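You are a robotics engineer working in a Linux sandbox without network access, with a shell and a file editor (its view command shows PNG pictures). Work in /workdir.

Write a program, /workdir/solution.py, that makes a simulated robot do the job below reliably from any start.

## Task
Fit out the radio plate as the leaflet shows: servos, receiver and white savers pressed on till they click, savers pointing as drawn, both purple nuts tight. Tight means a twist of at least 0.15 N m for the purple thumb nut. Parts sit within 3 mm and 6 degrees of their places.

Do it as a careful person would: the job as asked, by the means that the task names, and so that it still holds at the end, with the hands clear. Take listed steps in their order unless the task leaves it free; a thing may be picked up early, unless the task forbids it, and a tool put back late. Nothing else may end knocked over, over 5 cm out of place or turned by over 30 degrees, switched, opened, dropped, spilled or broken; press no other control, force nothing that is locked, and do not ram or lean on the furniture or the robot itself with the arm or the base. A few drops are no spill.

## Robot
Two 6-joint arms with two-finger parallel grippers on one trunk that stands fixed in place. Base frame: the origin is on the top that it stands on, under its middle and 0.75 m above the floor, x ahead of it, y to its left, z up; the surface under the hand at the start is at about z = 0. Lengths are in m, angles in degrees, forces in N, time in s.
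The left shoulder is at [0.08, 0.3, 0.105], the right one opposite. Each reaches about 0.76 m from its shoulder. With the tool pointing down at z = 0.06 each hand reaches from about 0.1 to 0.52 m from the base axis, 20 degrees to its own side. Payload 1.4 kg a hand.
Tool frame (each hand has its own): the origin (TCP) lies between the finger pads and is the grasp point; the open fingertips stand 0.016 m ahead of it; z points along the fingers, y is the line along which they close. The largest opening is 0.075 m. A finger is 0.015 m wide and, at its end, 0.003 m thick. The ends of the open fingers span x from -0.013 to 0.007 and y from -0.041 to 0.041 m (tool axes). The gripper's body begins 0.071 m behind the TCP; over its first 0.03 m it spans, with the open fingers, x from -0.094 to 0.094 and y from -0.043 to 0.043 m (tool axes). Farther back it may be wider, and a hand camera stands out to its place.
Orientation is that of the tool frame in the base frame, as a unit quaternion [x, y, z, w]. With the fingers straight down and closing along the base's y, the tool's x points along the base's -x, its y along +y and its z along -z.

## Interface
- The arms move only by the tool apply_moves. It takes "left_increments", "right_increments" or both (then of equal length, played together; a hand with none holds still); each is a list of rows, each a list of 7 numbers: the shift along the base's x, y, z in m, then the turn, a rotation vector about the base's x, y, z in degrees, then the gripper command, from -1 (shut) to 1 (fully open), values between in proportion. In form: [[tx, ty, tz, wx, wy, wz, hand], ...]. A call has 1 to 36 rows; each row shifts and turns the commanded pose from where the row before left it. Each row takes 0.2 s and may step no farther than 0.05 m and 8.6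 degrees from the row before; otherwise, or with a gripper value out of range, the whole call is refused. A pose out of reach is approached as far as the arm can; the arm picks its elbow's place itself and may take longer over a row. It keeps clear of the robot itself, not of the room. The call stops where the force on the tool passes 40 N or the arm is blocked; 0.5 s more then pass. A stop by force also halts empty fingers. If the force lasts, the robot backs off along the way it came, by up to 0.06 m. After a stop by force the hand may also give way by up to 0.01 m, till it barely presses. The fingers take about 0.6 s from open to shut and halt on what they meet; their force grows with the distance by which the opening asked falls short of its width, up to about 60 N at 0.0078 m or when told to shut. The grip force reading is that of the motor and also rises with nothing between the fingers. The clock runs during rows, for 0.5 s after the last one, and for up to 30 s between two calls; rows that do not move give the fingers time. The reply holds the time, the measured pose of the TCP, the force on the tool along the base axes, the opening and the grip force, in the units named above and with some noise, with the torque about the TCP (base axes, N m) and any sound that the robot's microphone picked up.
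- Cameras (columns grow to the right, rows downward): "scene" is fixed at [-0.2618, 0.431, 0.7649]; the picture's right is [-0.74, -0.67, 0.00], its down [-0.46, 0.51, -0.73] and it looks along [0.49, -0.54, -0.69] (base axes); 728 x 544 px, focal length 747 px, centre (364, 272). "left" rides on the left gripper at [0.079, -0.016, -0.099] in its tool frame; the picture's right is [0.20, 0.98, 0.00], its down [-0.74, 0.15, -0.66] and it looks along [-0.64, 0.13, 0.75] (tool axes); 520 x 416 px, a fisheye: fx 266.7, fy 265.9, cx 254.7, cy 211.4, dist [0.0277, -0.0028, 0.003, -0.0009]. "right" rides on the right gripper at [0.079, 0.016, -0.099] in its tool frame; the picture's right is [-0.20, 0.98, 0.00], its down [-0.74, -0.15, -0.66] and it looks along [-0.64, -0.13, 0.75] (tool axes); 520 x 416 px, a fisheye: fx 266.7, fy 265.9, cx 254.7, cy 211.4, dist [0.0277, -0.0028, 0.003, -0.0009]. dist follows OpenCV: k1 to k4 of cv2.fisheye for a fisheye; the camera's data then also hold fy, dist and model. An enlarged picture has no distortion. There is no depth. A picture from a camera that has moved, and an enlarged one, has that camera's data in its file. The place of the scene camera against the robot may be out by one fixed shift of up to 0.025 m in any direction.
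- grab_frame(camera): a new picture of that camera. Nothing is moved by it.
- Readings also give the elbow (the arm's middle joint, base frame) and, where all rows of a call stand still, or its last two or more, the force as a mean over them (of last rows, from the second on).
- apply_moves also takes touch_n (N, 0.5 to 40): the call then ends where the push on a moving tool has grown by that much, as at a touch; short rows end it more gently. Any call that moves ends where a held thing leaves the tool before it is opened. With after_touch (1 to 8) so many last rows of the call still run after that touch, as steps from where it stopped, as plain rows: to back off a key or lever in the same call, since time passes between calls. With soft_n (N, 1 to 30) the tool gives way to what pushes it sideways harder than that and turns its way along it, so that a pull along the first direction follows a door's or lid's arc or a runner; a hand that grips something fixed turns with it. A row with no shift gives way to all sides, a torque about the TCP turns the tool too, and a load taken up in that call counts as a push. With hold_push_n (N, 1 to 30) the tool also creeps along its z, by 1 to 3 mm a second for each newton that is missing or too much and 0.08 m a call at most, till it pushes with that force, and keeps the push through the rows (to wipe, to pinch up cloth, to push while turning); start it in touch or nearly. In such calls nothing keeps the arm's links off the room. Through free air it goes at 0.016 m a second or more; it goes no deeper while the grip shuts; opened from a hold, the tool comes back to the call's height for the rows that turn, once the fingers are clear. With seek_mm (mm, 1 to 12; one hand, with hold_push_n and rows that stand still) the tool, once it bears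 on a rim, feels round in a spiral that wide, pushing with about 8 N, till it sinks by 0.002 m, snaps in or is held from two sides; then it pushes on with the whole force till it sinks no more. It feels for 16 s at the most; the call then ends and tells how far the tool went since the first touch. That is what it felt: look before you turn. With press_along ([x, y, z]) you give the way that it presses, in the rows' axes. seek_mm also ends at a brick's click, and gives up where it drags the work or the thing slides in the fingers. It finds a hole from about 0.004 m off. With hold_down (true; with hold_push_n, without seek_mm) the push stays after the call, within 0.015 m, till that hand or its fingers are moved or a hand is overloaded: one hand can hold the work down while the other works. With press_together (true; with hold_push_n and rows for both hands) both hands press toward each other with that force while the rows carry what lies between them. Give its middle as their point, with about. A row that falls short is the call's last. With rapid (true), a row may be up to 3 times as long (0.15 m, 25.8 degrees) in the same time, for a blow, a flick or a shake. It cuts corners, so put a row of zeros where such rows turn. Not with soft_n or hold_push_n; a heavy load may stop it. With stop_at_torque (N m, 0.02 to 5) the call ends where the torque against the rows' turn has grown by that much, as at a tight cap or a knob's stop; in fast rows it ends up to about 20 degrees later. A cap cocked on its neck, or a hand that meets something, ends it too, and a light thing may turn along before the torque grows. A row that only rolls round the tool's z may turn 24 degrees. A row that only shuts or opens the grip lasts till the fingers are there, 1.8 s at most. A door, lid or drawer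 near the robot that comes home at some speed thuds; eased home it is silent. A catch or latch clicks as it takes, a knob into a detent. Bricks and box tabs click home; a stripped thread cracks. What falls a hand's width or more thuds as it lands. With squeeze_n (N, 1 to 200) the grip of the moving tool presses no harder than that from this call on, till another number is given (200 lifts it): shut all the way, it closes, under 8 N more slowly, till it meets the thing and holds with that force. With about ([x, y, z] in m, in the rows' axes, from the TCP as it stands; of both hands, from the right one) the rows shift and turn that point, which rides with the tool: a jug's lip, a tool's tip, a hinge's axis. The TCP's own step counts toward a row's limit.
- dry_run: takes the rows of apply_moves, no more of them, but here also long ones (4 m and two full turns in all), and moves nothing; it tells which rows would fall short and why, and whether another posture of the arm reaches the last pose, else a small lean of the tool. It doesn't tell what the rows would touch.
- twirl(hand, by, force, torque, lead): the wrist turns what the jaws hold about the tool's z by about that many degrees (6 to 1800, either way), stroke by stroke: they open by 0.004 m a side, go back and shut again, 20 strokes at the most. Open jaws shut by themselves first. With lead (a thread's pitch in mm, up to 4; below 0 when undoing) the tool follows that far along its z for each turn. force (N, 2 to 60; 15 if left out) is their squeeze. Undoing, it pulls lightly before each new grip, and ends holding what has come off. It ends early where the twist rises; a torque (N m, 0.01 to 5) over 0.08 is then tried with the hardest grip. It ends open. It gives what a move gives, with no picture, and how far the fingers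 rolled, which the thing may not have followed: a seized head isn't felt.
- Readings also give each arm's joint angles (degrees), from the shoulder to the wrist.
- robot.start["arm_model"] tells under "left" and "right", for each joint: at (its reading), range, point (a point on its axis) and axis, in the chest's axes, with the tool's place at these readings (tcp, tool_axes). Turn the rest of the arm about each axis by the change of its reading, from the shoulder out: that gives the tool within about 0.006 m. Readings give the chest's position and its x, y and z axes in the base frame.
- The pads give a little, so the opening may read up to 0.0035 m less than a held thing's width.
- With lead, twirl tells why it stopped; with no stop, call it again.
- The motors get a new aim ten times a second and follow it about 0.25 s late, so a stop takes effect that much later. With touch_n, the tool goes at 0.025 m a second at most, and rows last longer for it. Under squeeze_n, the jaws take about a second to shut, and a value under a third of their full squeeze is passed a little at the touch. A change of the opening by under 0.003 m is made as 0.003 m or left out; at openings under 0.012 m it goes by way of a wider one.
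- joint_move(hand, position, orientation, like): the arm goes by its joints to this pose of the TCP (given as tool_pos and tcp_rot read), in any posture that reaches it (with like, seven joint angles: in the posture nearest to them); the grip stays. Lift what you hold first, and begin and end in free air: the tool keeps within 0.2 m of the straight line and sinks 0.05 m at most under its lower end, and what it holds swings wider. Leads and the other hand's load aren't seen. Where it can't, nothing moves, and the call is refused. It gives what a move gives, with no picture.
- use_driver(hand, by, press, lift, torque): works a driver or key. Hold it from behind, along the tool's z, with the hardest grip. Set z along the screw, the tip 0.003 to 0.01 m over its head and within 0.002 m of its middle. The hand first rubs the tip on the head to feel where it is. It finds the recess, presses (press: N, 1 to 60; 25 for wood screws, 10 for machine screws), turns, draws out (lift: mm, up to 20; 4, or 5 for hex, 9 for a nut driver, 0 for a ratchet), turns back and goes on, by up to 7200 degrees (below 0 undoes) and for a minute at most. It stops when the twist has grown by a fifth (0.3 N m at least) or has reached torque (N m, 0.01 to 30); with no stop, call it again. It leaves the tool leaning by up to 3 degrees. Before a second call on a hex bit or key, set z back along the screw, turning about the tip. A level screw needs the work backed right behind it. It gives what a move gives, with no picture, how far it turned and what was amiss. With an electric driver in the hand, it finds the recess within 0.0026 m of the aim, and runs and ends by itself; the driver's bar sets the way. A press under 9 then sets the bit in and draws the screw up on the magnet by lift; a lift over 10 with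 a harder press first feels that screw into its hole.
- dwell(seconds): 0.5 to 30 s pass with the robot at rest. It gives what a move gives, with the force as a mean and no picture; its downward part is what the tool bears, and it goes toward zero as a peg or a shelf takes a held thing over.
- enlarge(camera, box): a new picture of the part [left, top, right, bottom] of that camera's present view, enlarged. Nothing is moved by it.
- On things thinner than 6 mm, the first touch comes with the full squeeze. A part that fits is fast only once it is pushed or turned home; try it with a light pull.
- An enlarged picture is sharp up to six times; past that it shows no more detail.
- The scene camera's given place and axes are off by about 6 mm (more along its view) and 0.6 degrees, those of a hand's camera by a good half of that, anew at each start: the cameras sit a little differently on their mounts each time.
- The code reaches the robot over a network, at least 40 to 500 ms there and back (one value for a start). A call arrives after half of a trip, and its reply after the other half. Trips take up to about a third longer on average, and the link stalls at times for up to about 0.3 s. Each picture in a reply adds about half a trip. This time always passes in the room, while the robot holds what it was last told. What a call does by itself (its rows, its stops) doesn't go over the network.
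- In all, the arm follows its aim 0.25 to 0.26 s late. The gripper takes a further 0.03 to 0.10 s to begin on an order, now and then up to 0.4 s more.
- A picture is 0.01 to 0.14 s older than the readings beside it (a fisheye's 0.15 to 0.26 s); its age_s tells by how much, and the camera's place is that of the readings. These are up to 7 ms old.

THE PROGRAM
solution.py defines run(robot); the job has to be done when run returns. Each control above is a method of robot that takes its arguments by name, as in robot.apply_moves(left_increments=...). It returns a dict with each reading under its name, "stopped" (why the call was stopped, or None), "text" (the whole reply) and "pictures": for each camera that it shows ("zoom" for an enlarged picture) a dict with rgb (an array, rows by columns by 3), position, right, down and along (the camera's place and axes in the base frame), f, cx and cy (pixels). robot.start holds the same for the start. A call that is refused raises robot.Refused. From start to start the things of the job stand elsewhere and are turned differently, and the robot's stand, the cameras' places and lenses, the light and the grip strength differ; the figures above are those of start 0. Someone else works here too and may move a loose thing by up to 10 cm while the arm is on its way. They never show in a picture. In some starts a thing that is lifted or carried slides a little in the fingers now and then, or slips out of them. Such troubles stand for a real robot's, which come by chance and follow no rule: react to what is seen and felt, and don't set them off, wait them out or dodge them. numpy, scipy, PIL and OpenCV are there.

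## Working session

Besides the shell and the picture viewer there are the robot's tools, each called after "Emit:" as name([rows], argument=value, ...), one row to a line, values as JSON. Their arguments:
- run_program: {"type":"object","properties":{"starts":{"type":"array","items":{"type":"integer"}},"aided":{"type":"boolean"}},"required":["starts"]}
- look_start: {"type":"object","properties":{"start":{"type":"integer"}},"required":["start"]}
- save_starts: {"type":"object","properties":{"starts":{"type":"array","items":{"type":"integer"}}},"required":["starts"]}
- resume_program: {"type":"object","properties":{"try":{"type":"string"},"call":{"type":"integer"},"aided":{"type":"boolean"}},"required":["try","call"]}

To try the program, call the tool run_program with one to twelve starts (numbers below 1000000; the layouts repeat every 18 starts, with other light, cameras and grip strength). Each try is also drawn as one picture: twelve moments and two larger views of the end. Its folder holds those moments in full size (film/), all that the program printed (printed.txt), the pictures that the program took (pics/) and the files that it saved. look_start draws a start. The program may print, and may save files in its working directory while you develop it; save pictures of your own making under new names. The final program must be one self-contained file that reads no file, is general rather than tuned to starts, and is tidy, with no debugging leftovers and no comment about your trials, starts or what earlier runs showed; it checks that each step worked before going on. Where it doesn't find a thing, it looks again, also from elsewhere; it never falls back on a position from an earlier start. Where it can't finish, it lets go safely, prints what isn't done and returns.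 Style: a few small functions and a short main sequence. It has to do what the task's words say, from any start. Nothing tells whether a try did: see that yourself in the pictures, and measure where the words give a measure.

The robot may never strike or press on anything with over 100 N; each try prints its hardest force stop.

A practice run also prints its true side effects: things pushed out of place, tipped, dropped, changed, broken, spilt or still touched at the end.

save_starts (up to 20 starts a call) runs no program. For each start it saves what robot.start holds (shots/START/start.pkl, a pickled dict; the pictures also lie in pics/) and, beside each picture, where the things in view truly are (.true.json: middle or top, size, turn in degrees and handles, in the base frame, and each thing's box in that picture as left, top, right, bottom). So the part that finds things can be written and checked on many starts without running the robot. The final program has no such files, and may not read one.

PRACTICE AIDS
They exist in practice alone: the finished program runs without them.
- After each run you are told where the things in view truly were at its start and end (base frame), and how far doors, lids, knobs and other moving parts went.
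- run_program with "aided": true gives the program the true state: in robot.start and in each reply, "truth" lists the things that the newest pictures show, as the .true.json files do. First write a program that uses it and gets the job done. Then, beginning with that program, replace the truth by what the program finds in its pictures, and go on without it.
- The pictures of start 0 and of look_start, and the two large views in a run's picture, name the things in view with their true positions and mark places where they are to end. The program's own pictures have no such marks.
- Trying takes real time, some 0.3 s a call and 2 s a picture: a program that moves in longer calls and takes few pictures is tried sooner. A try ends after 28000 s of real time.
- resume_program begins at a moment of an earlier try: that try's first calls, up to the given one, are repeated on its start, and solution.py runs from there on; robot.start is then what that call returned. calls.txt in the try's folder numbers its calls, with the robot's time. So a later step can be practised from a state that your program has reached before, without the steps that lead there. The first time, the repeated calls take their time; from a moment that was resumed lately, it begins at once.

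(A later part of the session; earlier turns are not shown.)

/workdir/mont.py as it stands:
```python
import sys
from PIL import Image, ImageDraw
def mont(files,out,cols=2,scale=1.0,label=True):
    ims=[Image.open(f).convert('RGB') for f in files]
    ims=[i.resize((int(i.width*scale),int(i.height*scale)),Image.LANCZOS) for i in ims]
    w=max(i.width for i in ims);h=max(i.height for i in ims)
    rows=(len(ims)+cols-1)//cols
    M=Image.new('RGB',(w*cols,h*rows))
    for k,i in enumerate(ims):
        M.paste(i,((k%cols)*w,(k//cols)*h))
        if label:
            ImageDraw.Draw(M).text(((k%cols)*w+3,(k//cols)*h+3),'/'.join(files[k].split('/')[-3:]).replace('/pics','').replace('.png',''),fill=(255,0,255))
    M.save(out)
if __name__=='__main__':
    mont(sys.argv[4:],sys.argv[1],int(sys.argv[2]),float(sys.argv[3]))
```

```bash
cd /workdir; d=$(ls -d runs/* | tail -1); echo $d; cut -c1-700 $d/printed.txt | grep -v '^left_\|^chest'; ls $d/pics
```

```text
runs/003_start0
/workdir/runs/003_start0 True 2 ['Refused', 'start']
--- apply_moves 0.66 s real; pics [] keys ['right hand out of reach, approached as far as the arm can', "right joints allow a turn about the tool's z of"]
t: 1.6
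right_tool_pos: [0.3182, -0.208, 0.1709]
right_tcp_rot: [-0.018, 1.0, 0.007, -0.004]
right_contact_force: [3.6, 1.4, 2.1]
right_moment: [-0.02, -0.02, 0.02]
right_width: 0.0749
right_finger_force: 0.0
right_joint angles: [16.7, 10.8, 0.0, 82.4, 87.1, 89.1, 14.7]
right_elbow: [0.126, -0.2801, 0.3641]
right hand out of reach, approached as far as the arm can: row 5 (row 5: joint 4 at its end (1 is at the shoulder); short by 0.021 m and 0.0 degrees)
right joints allow a turn about the tool's z of: [100.0, -140.0]
--- dwell 0.57 s real; pics [] keys ['left_mean force', 'right_mean force']
t: 3.3
right_tool_pos: [0.3177, -0.2078, 0.1707]
right_tcp_rot: [-0.015, 1.0, 0.007, -0.005]
right_contact_force: [3.2, 0.8, 2.0]
right_mean force: [4.3, 0.76, 2.24]
right_moment: [-0.01, -0.02, 0.05]
right_width: 0.0749
right_finger_force: 0.1
right_joint angles: [16.7, 10.8, 0.0, 82.4, 87.2, 89.1, 15.1]
right_elbow: [0.126, -0.2801, 0.3641]
--- grab_frame 0.94 s real; pics ['right'] keys ['taken']
taken
[{'name': 'radio plate', 'centre': [0.155, -0.12, 0.045], 'size': [0.2, 0.096, 0.09], 'yaw': -65.0, 'tilt': 0, 'foot_top_z': [0.0, 0.09]}, {'name': 'orange battery pack', 'centre': [0.278, -0.219, 0.015], 'size': [0.029, 0.052, 0.029], 'yaw': -4.0, 'tilt': 0, 'foot_top_z': [0.0, 0.029]}, {'name': 'yellow battery bar', 'centre': [0.352, -0.147, 0.004], 'size': [0.018, 0.088, 0.008], 'yaw': -64.0, 'tilt': 0, 'foot_top_z': [0.0, 0.008]}, {'name': 'blue servo', 'centre': [0.379, 0.07, 0.01], 'size': [0.02, 0.054, 0.044], 'yaw': -31.0, 'tilt': 90, 'foot_top_z': [0.0, 0.02]}, {'name': 'white servo saver', 'centre': [0.065, 0.061, 0.006], 'size': [0.015, 0.031, 0.012], 'yaw': -52.0, 'tilt': 0, 'foo
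--- dry_run 0.17 s real; pics [] keys ['right hand would fall short']
right hand would fall short: row 1 (row 1: joint 4 at its end (1 is at the shoulder); short by 0.348 m and 0.0 degrees; no clear posture reaches the last pose from here)
--- apply_moves 0.53 s real; pics [] keys ["right joints allow a turn about the tool's z of"]
t: 5.2
right_tool_pos: [0.2324, -0.1315, 0.1517]
right_tcp_rot: [-0.025, 1.0, -0.001, -0.018]
right_contact_force: [3.5, 2.8, 2.3]
right_moment: [-0.09, -0.02, 0.05]
right_width: 0.0749
right_finger_force: 0.0
right_joint angles: [37.7, 2.5, 0.0, 96.4, 82.8, 88.9, 34.7]
right_elbow: [0.085, -0.281, 0.369]
right joints allow a turn about the tool's z of: [80.0, -170.0]
--- grab_frame 1.03 s real; pics ['right'] keys ['taken']
--- enlarge 0.75 s real; pics ['zoom'] keys ['0.45 times; it has an f, cx and cy of its own']
[0, 0, 520, 416] (520, 520, 3) {'position': array([ 0.1567, -0.1158,  0.2539]), 'right': array([ 0.1737,  0.9848, -0.0066]), 'down': array([ 0.7627, -0.1303,  0.6335]), 'along': array([ 0.623 , -0.1151, -0.7737]), 'f': 121.3, 'cx': 259.8, 'cy': 259.8, 'age_s': 0.249}
--- enlarge 0.74 s real; pics ['zoom'] keys ['1.44 times; it has an f, cx and cy of its own']
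[130, 0, 390, 208] (520, 520, 3) {'position': array([ 0.1567, -0.1157,  0.2539]), 'right': array([ 0.1748,  0.9846, -0.0065]), 'down': array([ 0.7625, -0.1312,  0.6336]), 'along': array([ 0.6229, -0.1158, -0.7736]), 'f': 384.7, 'cx': 246.9, 'cy': 476.1, 'age_s': 0.243}
--- enlarge 0.7 s real; pics ['zoom'] keys ['3.46 times; it has an f, cx and cy of its own']
[195, 50, 325, 154] (520, 520, 3) {'position': array([ 0.1567, -0.1157,  0.2539]), 'right': array([ 0.175 ,  0.9846, -0.0065]), 'down': array([ 0.7625, -0.1314,  0.6336]), 'along': array([ 0.6229, -0.1159, -0.7736]), 'f': 923.3, 'cx': 237.6, 'cy': 685.8, 'age_s': 0.249}
--- enlarge 0.7 s real; pics ['zoom'] keys ['5.47 times; it has an f, cx and cy of its own']
[220, 80, 307, 149] (520, 520, 3) {'position': array([ 0.1567, -0.1157,  0.2539]), 'right': array([ 0.1751,  0.9846, -0.0065]), 'down': array([ 0.7625, -0.1314,  0.6335]), 'along': array([ 0.6229, -0.1159, -0.7737]), 'f': 1459.4, 'cx': 206.1, 'cy': 829.3, 'age_s': 0.253}
--- enlarge 0.69 s real; pics ['zoom'] keys ['2.41 times; it has an f, cx and cy of its own']
[150, 130, 350, 290] (520, 520, 3) {'position': array([ 0.1567, -0.1157,  0.2539]), 'right': array([ 0.175 ,  0.9846, -0.0066]), 'down': array([ 0.7625, -0.1314,  0.6335]), 'along': array([ 0.6229, -0.1159, -0.7737]), 'f': 642.8, 'cx': 273.1, 'cy': 263.6, 'age_s': 0.236}
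2.41 times; it has an f, cx and cy of its own
--- enlarge 0.58 s real; pics ['zoom'] keys ['1.94 times; it has an f, cx and cy of its own']
000_left.json
000_left.png
000_right.json
000_right.png
000_scene.json
000_scene.png
003_right.json
003_right.png
007_right.json
007_right.png
008_zoom.json
008_zoom.png
009_zoom.json
009_zoom.png
010_zoom.json
010_zoom.png
011_zoom.json
011_zoom.png
012_zoom.json
012_zoom.png
013_zoom.json
013_zoom.png
```

```bash
cd /workdir; p=runs/003_start0/pics; python3 mont.py tmp/a.png 3 1 $p/007_right.png $p/009_zoom.png $p/010_zoom.png $p/011_zoom.png $p/012_zoom.png $p/013_zoom.png; cat runs/003_start0/calls.txt
```

```text
1 1.6 s apply_moves
2 3.3 s dwell
3 3.5 s grab_frame
4 3.7 s dry_run
5 5.2 s apply_moves
6 5.4 s grab_frame
7 5.6 s enlarge
8 5.9 s enlarge
9 6.1 s enlarge
10 6.4 s enlarge
11 6.6 s enlarge
12 6.9 s enlarge
```

View /workdir/tmp/a.png

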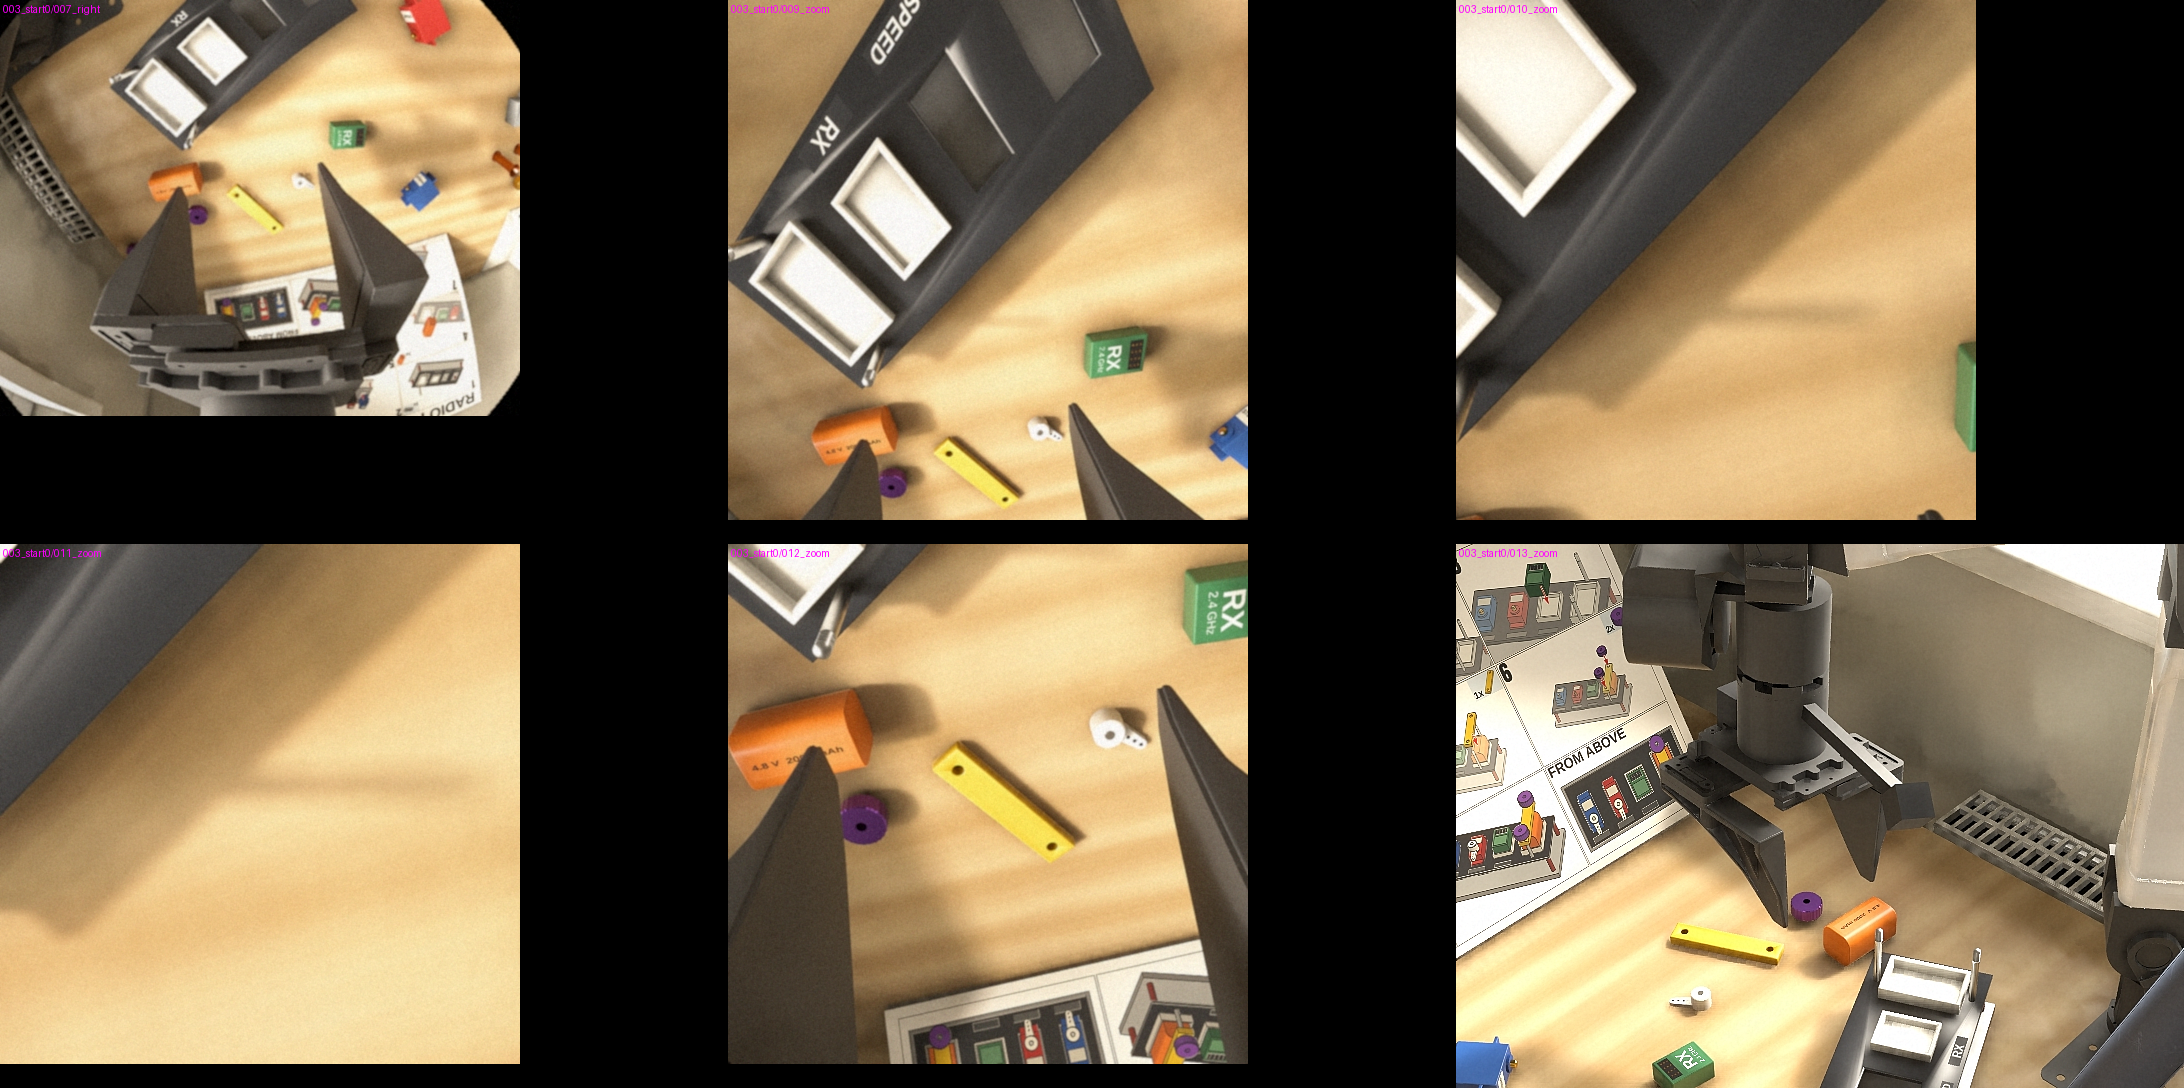

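```bash
cd /workdir; cat > solution.py <<'EOF'
import numpy as np, json
def run(robot):
    p=robot.start['pictures']['scene']
    def px(X):
        d=np.array(X)-p['position']; z=d@p['along']
        return p['cx']+p['f']*(d@p['right'])/z, p['cy']+p['f']*(d@p['down'])/z, z
    idx=[]
    for t in robot.start['truth']:
        if t['name'].split()[0] not in ('radio','orange','yellow','blue','white','red','green','purple'): continue
        u,v,z=px(t['centre'])
        h=max(46,p['f']/z*max(t['size'])*0.55)
        try:
            r=robot.enlarge(camera='scene',box=[int(u-h*1.33),int(v-h),int(u+h*1.33),int(v+h)])
            idx.append(t)
        except robot.Refused as e: print(e)
    json.dump(idx,open('idx.json','w'))
EOF
```

```text
(no output)
```

Emit:
run_program(starts=[1,5,9,14], aided=true)

```text
start 1: the program ran to its end; ended at 4 s after 10 calls; force stops 0; side effects: none; picture: runs/004_start1/film.png
truly, at the start (base frame, m): radio plate middle [0.186, 0.058, 0.045], turned -145.0 degrees; orange battery pack middle [0.305, -0.206, 0.015], turned -9.0 degrees; yellow battery bar middle [0.274, -0.328, 0.004], turned -87.0 degrees; blue servo middle [0.272, -0.114, 0.01], turned 117.0 degrees; white servo saver middle [0.215, -0.12, 0.006], turned 1.0 degrees; red servo middle [0.19, -0.215, 0.01], turned 64.0 degrees; white servo saver middle [0.335, -0.097, 0.006], turned -81.0 degrees; green receiver middle [0.367, 0.068, 0.009], turned 122.0 degrees; purple thumb nut middle [0.401, -0.142, 0.008], turned 30.0 degrees; purple thumb nut middle [0.397, -0.221, 0.008], turned 172.0 degrees; intake trumpet middle [0.355, 0.271, 0.021], turned -90.0 degrees; intake trumpet middle [0.359, 0.323, 0.021], turned -90.0 degrees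; brass thumb nut middle [0.42, 0.295, 0.008], turned -90.0 degrees; intake trumpet middle [0.359, 0.219, 0.021], turned -90.0 degrees; brass thumb nut middle [0.42, 0.36, 0.008], turned -90.0 degrees; intake trumpet middle [0.355, 0.375, 0.021], turned -90.0 degrees
truly, at the end (base frame, m): radio plate middle [0.186, 0.058, 0.045], turned -145.0 degrees; orange battery pack middle [0.305, -0.206, 0.015], turned -9.0 degrees; yellow battery bar middle [0.274, -0.328, 0.004], turned -87.0 degrees; blue servo middle [0.272, -0.114, 0.01], turned 117.0 degrees; white servo saver middle [0.215, -0.12, 0.006], turned 1.0 degrees; red servo middle [0.19, -0.215, 0.01], turned 64.0 degrees; white servo saver middle [0.335, -0.097, 0.006], turned -81.0 degrees; green receiver middle [0.367, 0.068, 0.009], turned 122.0 degrees; purple thumb nut middle [0.401, -0.142, 0.008], turned 30.0 degrees; purple thumb nut middle [0.397, -0.221, 0.008], turned 172.0 degrees; intake trumpet middle [0.355, 0.271, 0.021], turned -90.0 degrees; intake trumpet middle [0.359, 0.323, 0.021], turned -90.0 degrees; brass thumb nut middle [0.42, 0.295, 0.008], turned -90.0 degrees; intake trumpet middle [0.359, 0.219, 0.021], turned -90.0 degrees; brass thumb nut middle [0.42, 0.36, 0.008], turned -90.0 degrees; intake trumpet middle [0.355, 0.375, 0.021], turned -90.0 degrees

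start 5: the program ran to its end; ended at 7 s after 10 calls; force stops 0; side effects: none; picture: runs/004_start5/film.png
truly, at the start (base frame, m): radio plate middle [0.36, -0.178, 0.045], turned -7.0 degrees; orange battery pack middle [0.259, 0.005, 0.015], turned 75.0 degrees; yellow battery bar middle [0.269, -0.325, 0.004], turned -80.0 degrees; blue servo middle [0.155, -0.254, 0.01], turned 55.0 degrees; white servo saver middle [0.508, 0.143, 0.006], turned -149.0 degrees; red servo middle [0.164, 0.027, 0.01], turned -117.0 degrees; white servo saver middle [0.269, 0.067, 0.006], turned -15.0 degrees; green receiver middle [0.412, 0.06, 0.009], turned 144.0 degrees; purple thumb nut middle [0.357, -0.321, 0.008], turned 139.0 degrees; purple thumb nut middle [0.381, -0.079, 0.008], turned -14.0 degrees; intake trumpet middle [0.355, 0.271, 0.021], turned -90.0 degrees; intake trumpet middle [0.359, 0.323, 0.021], turned -90.0 degrees; brass thumb nut middle [0.42, 0.295, 0.008], turned -90.0 degrees; intake trumpet middle [0.359, 0.219, 0.021], turned -90.0 degrees; brass thumb nut middle [0.42, 0.36, 0.008], turned -90.0 degrees; intake trumpet middle [0.355, 0.375, 0.021], turned -90.0 degrees
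truly, at the end (base frame, m): radio plate middle [0.36, -0.178, 0.045], turned -7.0 degrees; orange battery pack middle [0.259, 0.005, 0.015], turned 75.0 degrees; yellow battery bar middle [0.269, -0.325, 0.004], turned -80.0 degrees; blue servo middle [0.155, -0.254, 0.01], turned 55.0 degrees; white servo saver middle [0.508, 0.143, 0.006], turned -149.0 degrees; red servo middle [0.164, 0.027, 0.01], turned -117.0 degrees; white servo saver middle [0.269, 0.067, 0.006], turned -15.0 degrees; green receiver middle [0.412, 0.06, 0.009], turned 144.0 degrees; purple thumb nut middle [0.357, -0.321, 0.008], turned 139.0 degrees; purple thumb nut middle [0.381, -0.079, 0.008], turned -14.0 degrees; intake trumpet middle [0.355, 0.271, 0.021], turned -90.0 degrees; intake trumpet middle [0.359, 0.323, 0.021], turned -90.0 degrees; brass thumb nut middle [0.42, 0.295, 0.008], turned -90.0 degrees; intake trumpet middle [0.359, 0.219, 0.021], turned -90.0 degrees; brass thumb nut middle [0.42, 0.36, 0.008], turned -90.0 degrees; intake trumpet middle [0.355, 0.375, 0.021], turned -90.0 degrees

start 9: the program ran to its end; ended at 1 s after 10 calls; force stops 0; side effects: none; picture: runs/004_start9/film.png
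truly, at the start (base frame, m): radio plate middle [0.321, -0.248, 0.045], turned 177.0 degrees; orange battery pack middle [0.468, -0.401, 0.015], turned -6.0 degrees; yellow battery bar middle [0.364, -0.362, 0.004], turned -114.0 degrees; blue servo middle [0.092, -0.091, 0.01], turned -25.0 degrees; white servo saver middle [0.498, -0.144, 0.006], turned -166.0 degrees; red servo middle [0.504, 0.067, 0.01], turned 0.0 degrees; white servo saver middle [0.414, -0.041, 0.006], turned 81.0 degrees; green receiver middle [0.427, -0.127, 0.009], turned -101.0 degrees; purple thumb nut middle [0.503, -0.274, 0.008], turned -144.0 degrees; purple thumb nut middle [0.397, -0.473, 0.008], turned 168.0 degrees; intake trumpet middle [0.405, 0.225, 0.021], turned -90.0 degrees; camshaft middle [0.45, 0.37, 0.019], turned -90.0 degrees; engine crankcase middle [0.345, 0.37, 0.07], turned -90.0 degrees; crankshaft middle [0.487, 0.369, 0.025], turned -90.0 degrees; brass thumb nut middle [0.47, 0.21, 0.008], turned -90.0 degrees; intake trumpet middle [0.409, 0.173, 0.021], turned -90.0 degrees
truly, at the end (base frame, m): radio plate middle [0.321, -0.248, 0.045], turned 177.0 degrees; orange battery pack middle [0.468, -0.401, 0.015], turned -6.0 degrees; yellow battery bar middle [0.364, -0.362, 0.004], turned -114.0 degrees; blue servo middle [0.092, -0.091, 0.01], turned -25.0 degrees; white servo saver middle [0.498, -0.144, 0.006], turned -166.0 degrees; red servo middle [0.504, 0.067, 0.01], turned 0.0 degrees; white servo saver middle [0.414, -0.041, 0.006], turned 81.0 degrees; green receiver middle [0.427, -0.127, 0.009], turned -101.0 degrees; purple thumb nut middle [0.503, -0.274, 0.008], turned -144.0 degrees; purple thumb nut middle [0.397, -0.473, 0.008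], turned 168.0 degrees; intake trumpet middle [0.405, 0.225, 0.021], turned -90.0 degrees; camshaft middle [0.45, 0.37, 0.019], turned -90.0 degrees; engine crankcase middle [0.345, 0.37, 0.07], turned -90.0 degrees; crankshaft middle [0.487, 0.369, 0.025], turned -90.0 degrees; brass thumb nut middle [0.47, 0.21, 0.008], turned -90.0 degrees; intake trumpet middle [0.409, 0.173, 0.021], turned -90.0 degrees

start 14: the program ran to its end; ended at 2 s after 10 calls; force stops 0; side effects: none; picture: runs/004_start14/film.png
truly, at the start (base frame, m): radio plate middle [0.316, -0.188, 0.045], turned -81.0 degrees; orange battery pack middle [0.17, -0.206, 0.015], turned 44.0 degrees; yellow battery bar middle [0.33, -0.356, 0.004], turned -77.0 degrees; blue servo middle [0.479, -0.212, 0.01], turned -177.0 degrees; white servo saver middle [0.505, -0.069, 0.006], turned 107.0 degrees; red servo middle [0.434, -0.008, 0.01], turned -138.0 degrees; white servo saver middle [0.337, 0.053, 0.006], turned 18.0 degrees; green receiver middle [0.337, -0.032, 0.009], turned -82.0 degrees; purple thumb nut middle [0.408, -0.409, 0.008], turned 96.0 degrees; purple thumb nut middle [0.429, -0.299, 0.008], turned 96.0 degrees; intake trumpet middle [0.405, 0.275, 0.021], turned -90.0 degrees; intake trumpet middle [0.409, 0.223, 0.021], turned -90.0 degrees; brass thumb nut middle [0.47, 0.26, 0.008], turned -90.0 degrees; intake trumpet middle [0.405, 0.171, 0.021], turned -90.0 degrees; cylinder head middle [0.324, 0.2, 0.017], turned -90.0 degrees; brass thumb nut middle [0.47, 0.195, 0.008], turned -90.0 degrees
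truly, at the end (base frame, m): radio plate middle [0.316, -0.188, 0.045], turned -81.0 degrees; orange battery pack middle [0.17, -0.206, 0.015], turned 44.0 degrees; yellow battery bar middle [0.33, -0.356, 0.004], turned -77.0 degrees; blue servo middle [0.479, -0.212, 0.01], turned -177.0 degrees; white servo saver middle [0.505, -0.069, 0.006], turned 107.0 degrees; red servo middle [0.434, -0.008, 0.01], turned -138.0 degrees; white servo saver middle [0.337, 0.053, 0.006], turned 18.0 degrees; green receiver middle [0.337, -0.032, 0.009], turned -82.0 degrees; purple thumb nut middle [0.408, -0.409, 0.008], turned 96.0 degrees; purple thumb nut middle [0.429, -0.299, 0.008], turned 96.0 degrees; intake trumpet middle [0.405, 0.275, 0.021], turned -90.0 degrees; intake trumpet middle [0.409, 0.223, 0.021], turned -90.0 degrees; brass thumb nut middle [0.47, 0.26, 0.008], turned -90.0 degrees; intake trumpet middle [0.405, 0.171, 0.021], turned -90.0 degrees; cylinder head middle [0.324, 0.2, 0.017], turned -90.0 degrees; brass thumb nut middle [0.47, 0.195, 0.008], turned -90.0 degrees
```

```bash
cd /workdir; ls runs; for d in runs/00[4-7]*; do python3 -c "
import json;print('$d',[(i+1,t['name']) for i,t in enumerate(json.load(open('$d/idx.json')))])"; done
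```

```text
002_start0
003_start0
004_start1
004_start14
004_start5
004_start9
runs/004_start1 [(1, 'radio plate'), (2, 'orange battery pack'), (3, 'yellow battery bar'), (4, 'blue servo'), (5, 'white servo saver'), (6, 'red servo'), (7, 'white servo saver'), (8, 'green receiver'), (9, 'purple thumb nut'), (10, 'purple thumb nut')]
runs/004_start14 [(1, 'radio plate'), (2, 'orange battery pack'), (3, 'yellow battery bar'), (4, 'blue servo'), (5, 'white servo saver'), (6, 'red servo'), (7, 'white servo saver'), (8, 'green receiver'), (9, 'purple thumb nut'), (10, 'purple thumb nut')]
runs/004_start5 [(1, 'radio plate'), (2, 'orange battery pack'), (3, 'yellow battery bar'), (4, 'blue servo'), (5, 'white servo saver'), (6, 'red servo'), (7, 'white servo saver'), (8, 'green receiver'), (9, 'purple thumb nut'), (10, 'purple thumb nut')]
runs/004_start9 [(1, 'radio plate'), (2, 'orange battery pack'), (3, 'yellow battery bar'), (4, 'blue servo'), (5, 'white servo saver'), (6, 'red servo'), (7, 'white servo saver'), (8, 'green receiver'), (9, 'purple thumb nut'), (10, 'purple thumb nut')]
```

```bash
cd /workdir; python3 mont.py tmp/a.png 2 1 runs/004_start{1,5,9,14}/pics/001_zoom.png
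python3 - <<'EOF'
from PIL import Image
import itertools
fs=[f'runs/004_start{s}/pics/{i:03d}_zoom.png' for s,i in [(1,4),(1,6),(14,4),(14,6),(5,4),(5,6),(9,4),(1,2),(14,2),(1,5),(1,7),(1,9),(1,8),(5,3),(5,7)]]
M=Image.new('RGB',(380*5,340*3))
for k,f in enumerate(fs):
    M.paste(Image.open(f).crop((174,102,554,442)),(k%5*380,k//5*340))
M.save('tmp/b.png')
EOF
```

```text
(no output)
```

View /workdir/tmp/a.png

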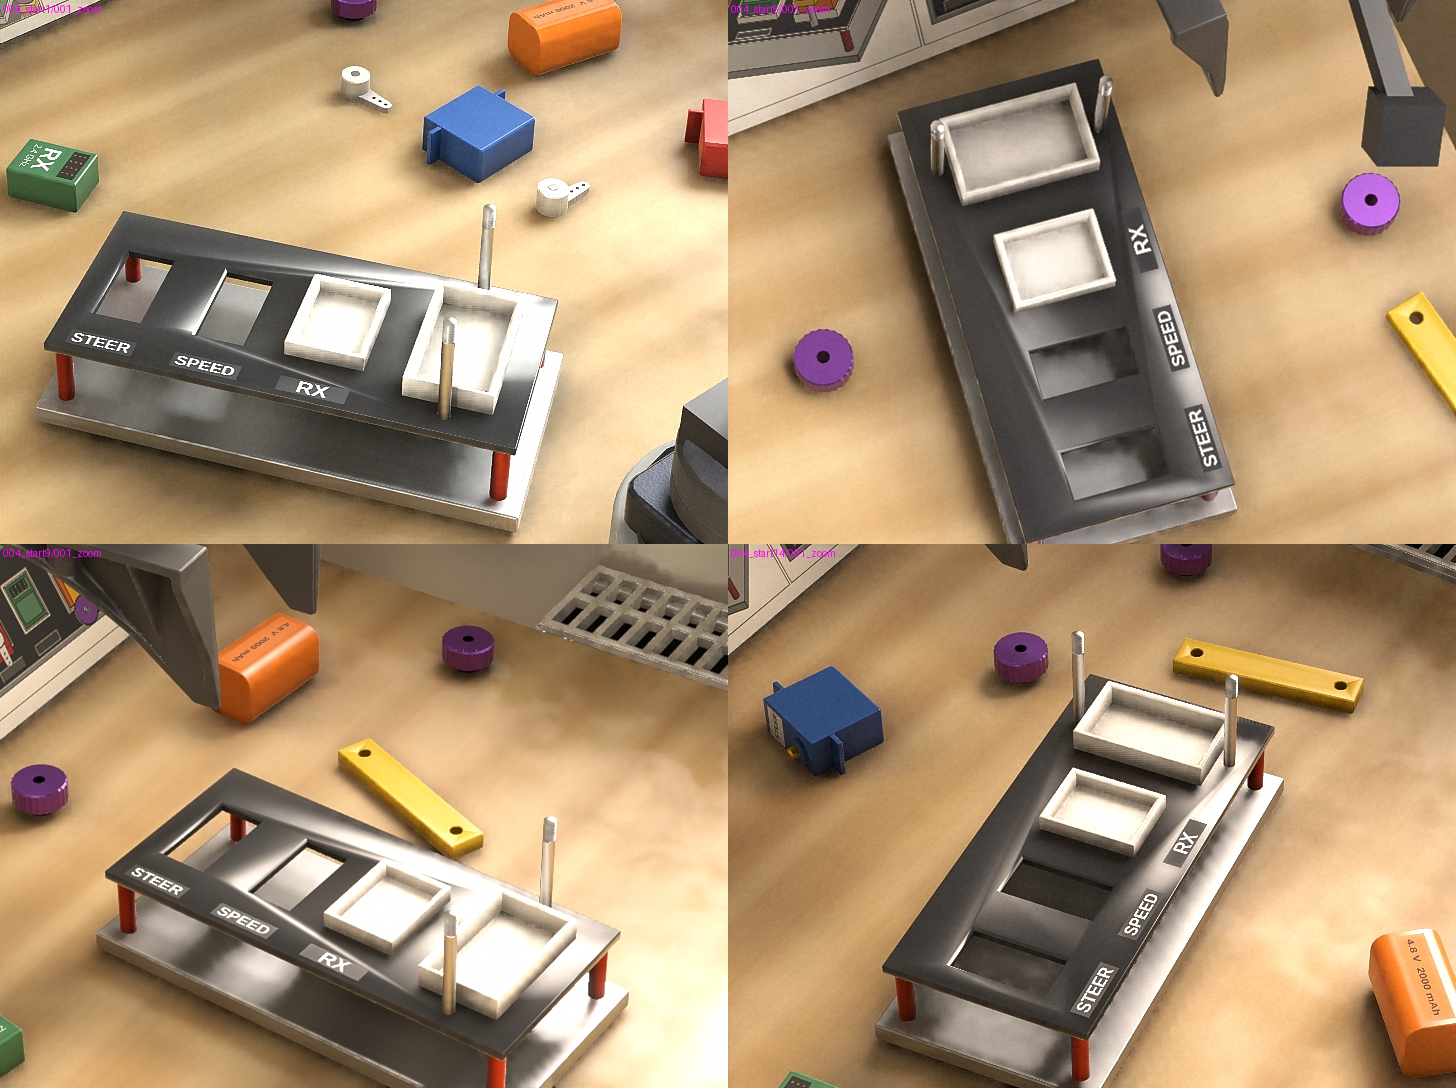

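View /workdir/tmp/b.png

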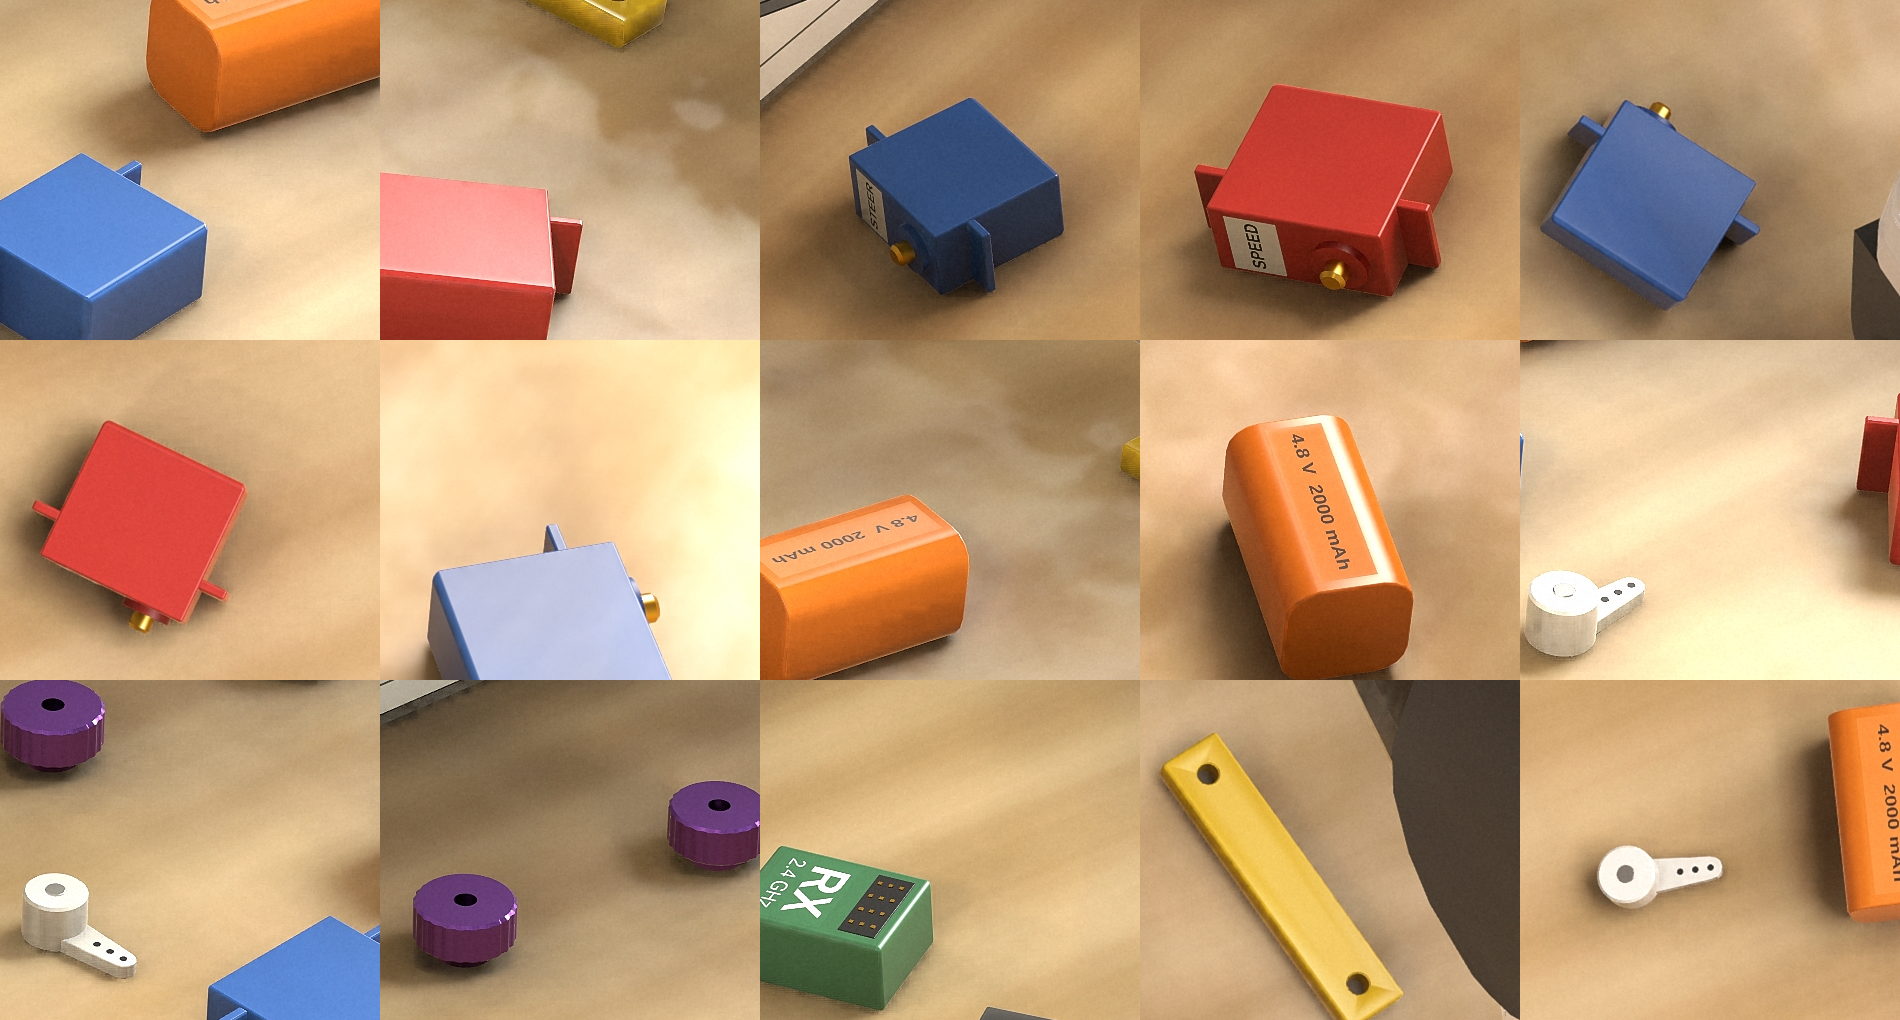

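```bash
cd /workdir; cat > tmp/ba0.py <<'EOF'
import numpy as np, json
from scipy.optimize import least_squares
from scipy.spatial.transform import Rotation as Ro
obs={1:dict(d=[(45,347),(516,447),(558,299),(123,211)],b=[(36,407),(519,518),(563,353),None],b0=[(40,420),(515,532),None,None],st=[(449,316),(488,204)],sb=[(445,416),(484,289)],
 rx=[(284,342),(362,358),(390,290),(314,275)],ba=[(402,380),(492,399),(522,298),(436,283)],w1=[(94,313),(139,322),(173,261),(128,252)],w2=[(193,333),(242,344),(273,280),(225,270)]),
14:dict(d=[(1090,1033),(1274,726),(1093,674),(883,967)],b=[None,(1284,778),None,(875,1027)],st=[(1231,674),(1078,631)],sb=[(1229,765),(1078,720)],
 rx=[(1136,840),(1165,794),(1069,766),(1039,810)],ba=[(1202,767),(1230,717),(1104,679),(1074,728)],w1=[(1049,995),(1070,961),(971,929),(949,964)],w2=[(1097,920),(1118,886),(1022,857),(1000,889)])}
off={1:(0,0),14:(728,544)}
pose={1:(.186,.058,-145),14:(.316,-.188,-81)}
names=dict(dx=95,dy=43,dz=40,bz=8,sx=65,sy=35,sz=90,rxx=20,rxa=15,rxb=20,rxz=48,bax=65,baa=17,bab=28,baz=48,w1=-65,w2=-25,wa=10,wb=20,wy=0,rxy=0)
K=list(names)
def rect(cx,cy,a,b,z): return [(cx-a,cy-b,z),(cx+a,cy-b,z),(cx+a,cy+b,z),(cx-a,cy+b,z)]
def res(x):
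    p=dict(zip(K,x)); out=[]
    M=dict(d=rect(0,0,p['dx'],p['dy'],p['dz']),b=rect(0,0,100,48,p['bz']),b0=rect(0,0,100,48,0),st=[(p['sx'],-p['sy'],p['sz']),(p['sx'],p['sy'],p['sz'])],sb=[(p['sx'],-p['sy'],p['dz']),(p['sx'],p['sy'],p['dz'])],
      rx=rect(p['rxx'],p['rxy'],p['rxa'],p['rxb'],p['rxz']),ba=rect(p['bax'],0,p['baa'],p['bab'],p['baz']),w1=rect(p['w1'],p['wy'],p['wa'],p['wb'],p['dz']),w2=rect(p['w2'],p['wy'],p['wa'],p['wb'],p['dz']))
    for i,s in enumerate(obs):
        c=json.load(open(f'runs/004_start{s}/pics/001_zoom.json'))
        e=x[len(K)+6*i:len(K)+6*i+6]
        R=Ro.from_rotvec(e[3:]).as_matrix()@Ro.from_euler('z',pose[s][2],degrees=True).as_matrix()
        for k,o in obs[s].items():
            for X,uv in zip(M[k],o):
                if uv is None: continue
                W=R@np.array(X)/1000+[*pose[s][:2],0]+e[:3]-c['position']
                z=W@c['along']
                out+=[c['cx']+c['f']*(W@c['right'])/z-uv[0]+off[s][0],c['cy']+c['f']*(W@c['down'])/z-uv[1]+off[s][1]]
        out+=list(e[3:]/0.02)
    return np.array(out)
r=least_squares(res,np.r_[list(names.values()),np.zeros(12)],x_scale='jac')
print({k:round(v,1) for k,v in zip(K,r.x)},r.x[len(K):].round(4),np.sqrt(np.mean(r.fun**2)))
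EOF
python3 tmp/ba0.py
```

```text
{'dx': np.float64(96.4), 'dy': np.float64(43.5), 'dz': np.float64(39.4), 'bz': np.float64(7.0), 'sx': np.float64(66.0), 'sy': np.float64(35.3), 'sz': np.float64(88.9), 'rxx': np.float64(14.0), 'rxa': np.float64(15.7), 'rxb': np.float64(21.5), 'rxz': np.float64(47.0), 'bax': np.float64(66.1), 'baa': np.float64(17.6), 'bab': np.float64(29.5), 'baz': np.float64(48.7), 'w1': np.float64(-74.9), 'w2': np.float64(-30.7), 'wa': np.float64(10.2), 'wb': np.float64(20.8), 'wy': np.float64(-0.3), 'rxy': np.float64(0.0)} [ 0.0125  0.0216 -0.0168  0.0004 -0.0104  0.0162  0.0022  0.0014 -0.0071
  0.0094  0.0012  0.004 ] 1.5999874995436758
```

```bash
cd /workdir; cat > tmp/k0.py <<'EOF'
import numpy as np, pickle
from scipy.spatial.transform import Rotation as Ro
np.set_printoptions(precision=4,suppress=True,linewidth=150)
for s in (0,1,8):
  d=pickle.load(open(f'shots/{s}/start.pkl','rb'))
  for side in ('left','right'):
    m=d['arm_model'][side]
    use=[0,1,3,4,5,6]
    at=np.radians(m['at'])[use];P=np.array(m['point'])[use];A=np.array(m['axis'])[use]
    q=np.radians([0,0,90,90,90,0])
    T=np.eye(4); pts=[];ax=[]
    for i in range(6):
        pts.append(T[:3,:3]@P[i]+T[:3,3]); ax.append(T[:3,:3]@A[i])
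        R=Ro.from_rotvec(A[i]/np.linalg.norm(A[i])*(q[i]-at[i])).as_matrix()
        E=np.eye(4);E[:3,:3]=R;E[:3,3]=P[i]-R@P[i]
        T=T@E
    print(s,side,np.array(pts).ravel(),'\n  ',np.array(ax).ravel().round(3),'\n  tcp',T[:3,:3]@m['tcp']+T[:3,3],(T[:3,:3]@np.array(m['tool_axes']).T).ravel().round(3), 'read-model',np.array(d[side+'_tool_pos'])-m['tcp']-np.array(d['chest position']))
    p=d['pictures'][side]; R=Ro.from_quat(d[side+'_tcp_rot']).as_matrix()
    print('   cam',R.T@(p['position']-np.array(d[side+'_tool_pos'])),(R.T@np.c_[p['right'],p['down'],p['along']]).T.ravel().round(3),{k:v for k,v in p.items() if k in('f','fy','cx','cy','dist')})
print(type(d['left_tcp_rot']),d['left_tcp_rot'],d['left_joint angles'])
EOF
python3 tmp/k0.py
```

```text
0 left [ 0.06    0.3    -0.0409  0.08    0.3     0.      0.08    0.3     0.264   0.325   0.3     0.3241  0.3645  0.3     0.25    0.325   0.3     0.2147] 
   [ 0.  0. -1. -0.  1.  0. -0.  1.  0. -0.  1. -0.  1.  0. -0.  0. -0.  1.] 
  tcp [0.281  0.3001 0.0837] [-1.  0. -0.  0.  1.  0.  0.  0. -1.] read-model [ 0.0002 -0.0003 -0.0005]
   cam [ 0.0787 -0.016  -0.1   ] [ 0.203  0.979  0.001 -0.739  0.154 -0.656 -0.643  0.132  0.754] {'f': 266.7, 'cx': 254.7, 'cy': 211.4, 'fy': 265.9, 'dist': array([ 0.0277, -0.0028,  0.003 , -0.0009])}
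0 right [ 0.06   -0.3    -0.0409  0.08   -0.3     0.      0.08   -0.3     0.264   0.325  -0.3     0.324   0.3645 -0.3     0.2501  0.325  -0.3     0.2147] 
   [ 0.  0.  1.  0.  1.  0.  0.  1.  0.  0.  1.  0. -1.  0.  0.  0.  0. -1.] 
  tcp [ 0.281  -0.3     0.0837] [-1.  0.  0.  0.  1.  0.  0.  0. -1.] read-model [-0.0001  0.0001 -0.0003]
   cam [ 0.0784  0.0159 -0.1002] [-0.202  0.979  0.    -0.738 -0.152 -0.657 -0.644 -0.132  0.754] {'f': 266.7, 'cx': 254.7, 'cy': 211.4, 'fy': 265.9, 'dist': array([ 0.0277, -0.0028,  0.003 , -0.0009])}
1 left [ 0.06    0.3    -0.0409  0.08    0.3     0.      0.08    0.3     0.264   0.325   0.3     0.324   0.3645  0.3     0.2499  0.325   0.3     0.2147] 
   [ 0.  0. -1.  0.  1.  0.  0.  1.  0.  0.  1. -0.  1. -0. -0.  0. -0.  1.] 
  tcp [0.281  0.3    0.0836] [-1.  0. -0.  0.  1.  0.  0.  0. -1.] read-model [0.     0.0001 0.0001]
   cam [ 0.0795 -0.0162 -0.1002] [ 0.203  0.979 -0.    -0.74   0.153 -0.655 -0.642  0.133  0.755] {'f': 266.7, 'cx': 254.7, 'cy': 211.4, 'fy': 265.9, 'dist': array([ 0.0277, -0.0028,  0.003 , -0.0009])}
1 right [ 0.06   -0.3    -0.0409  0.08   -0.3     0.      0.08   -0.3     0.264   0.325  -0.3     0.324   0.3645 -0.3     0.25    0.325  -0.3     0.2148] 
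   [ 0.  0.  1.  0.  1.  0.  0.  1. -0.  0.  1. -0. -1.  0. -0.  0. -0. -1.] 
  tcp [ 0.281  -0.3     0.0837] [-1. -0.  0. -0.  1. -0. -0.  0. -1.] read-model [0.0001 0.     0.0001]
   cam [ 0.0793  0.0171 -0.1006] [-0.204  0.979  0.    -0.739 -0.153 -0.656 -0.642 -0.134  0.755] {'f': 266.7, 'cx': 254.7, 'cy': 211.4, 'fy': 265.9, 'dist': array([ 0.0277, -0.0028,  0.003 , -0.0009])}
8 left [ 0.06    0.3    -0.0409  0.08    0.3    -0.      0.0799  0.3     0.264   0.3249  0.3     0.3241  0.3644  0.3     0.2501  0.3249  0.2999  0.2148] 
   [ 0.  0. -1.  0.  1.  0.  0.  1. -0.  0.  1.  0.  1. -0.  0. -0. -0.  1.] 
  tcp [0.281  0.2999 0.0838] [-1.  0.  0.  0.  1.  0. -0.  0. -1.] read-model [-0.0002 -0.0003  0.0002]
   cam [ 0.0797 -0.0158 -0.0995] [ 0.204  0.979 -0.    -0.737  0.153 -0.658 -0.644  0.134  0.753] {'f': 266.7, 'cx': 254.7, 'cy': 211.4, 'fy': 265.9, 'dist': array([ 0.0277, -0.0028,  0.003 , -0.0009])}
8 right [ 0.06   -0.3    -0.0409  0.08   -0.3     0.      0.08   -0.3     0.264   0.325  -0.2999  0.3241  0.3645 -0.3     0.25    0.325  -0.3     0.2148] 
   [ 0.  0.  1. -0.  1.  0. -0.  1.  0. -0.  1. -0. -1.  0. -0.  0. -0. -1.] 
  tcp [ 0.2811 -0.3001  0.0838] [-1. -0.  0. -0.  1. -0. -0. -0. -1.] read-model [-0.0001 -0.0002  0.    ]
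   cam [ 0.0796  0.017  -0.1002] [-0.2    0.98  -0.001 -0.738 -0.152 -0.657 -0.644 -0.131  0.754] {'f': 266.7, 'cx': 254.7, 'cy': 211.4, 'fy': 265.9, 'dist': array([ 0.0277, -0.0028,  0.003 , -0.0009])}
<class 'list'> [-0.004, 1.0, -0.007, -0.008] [0.6, 24.9, 0.0, 77.0, 78.9, 89.2, 1.0]
```

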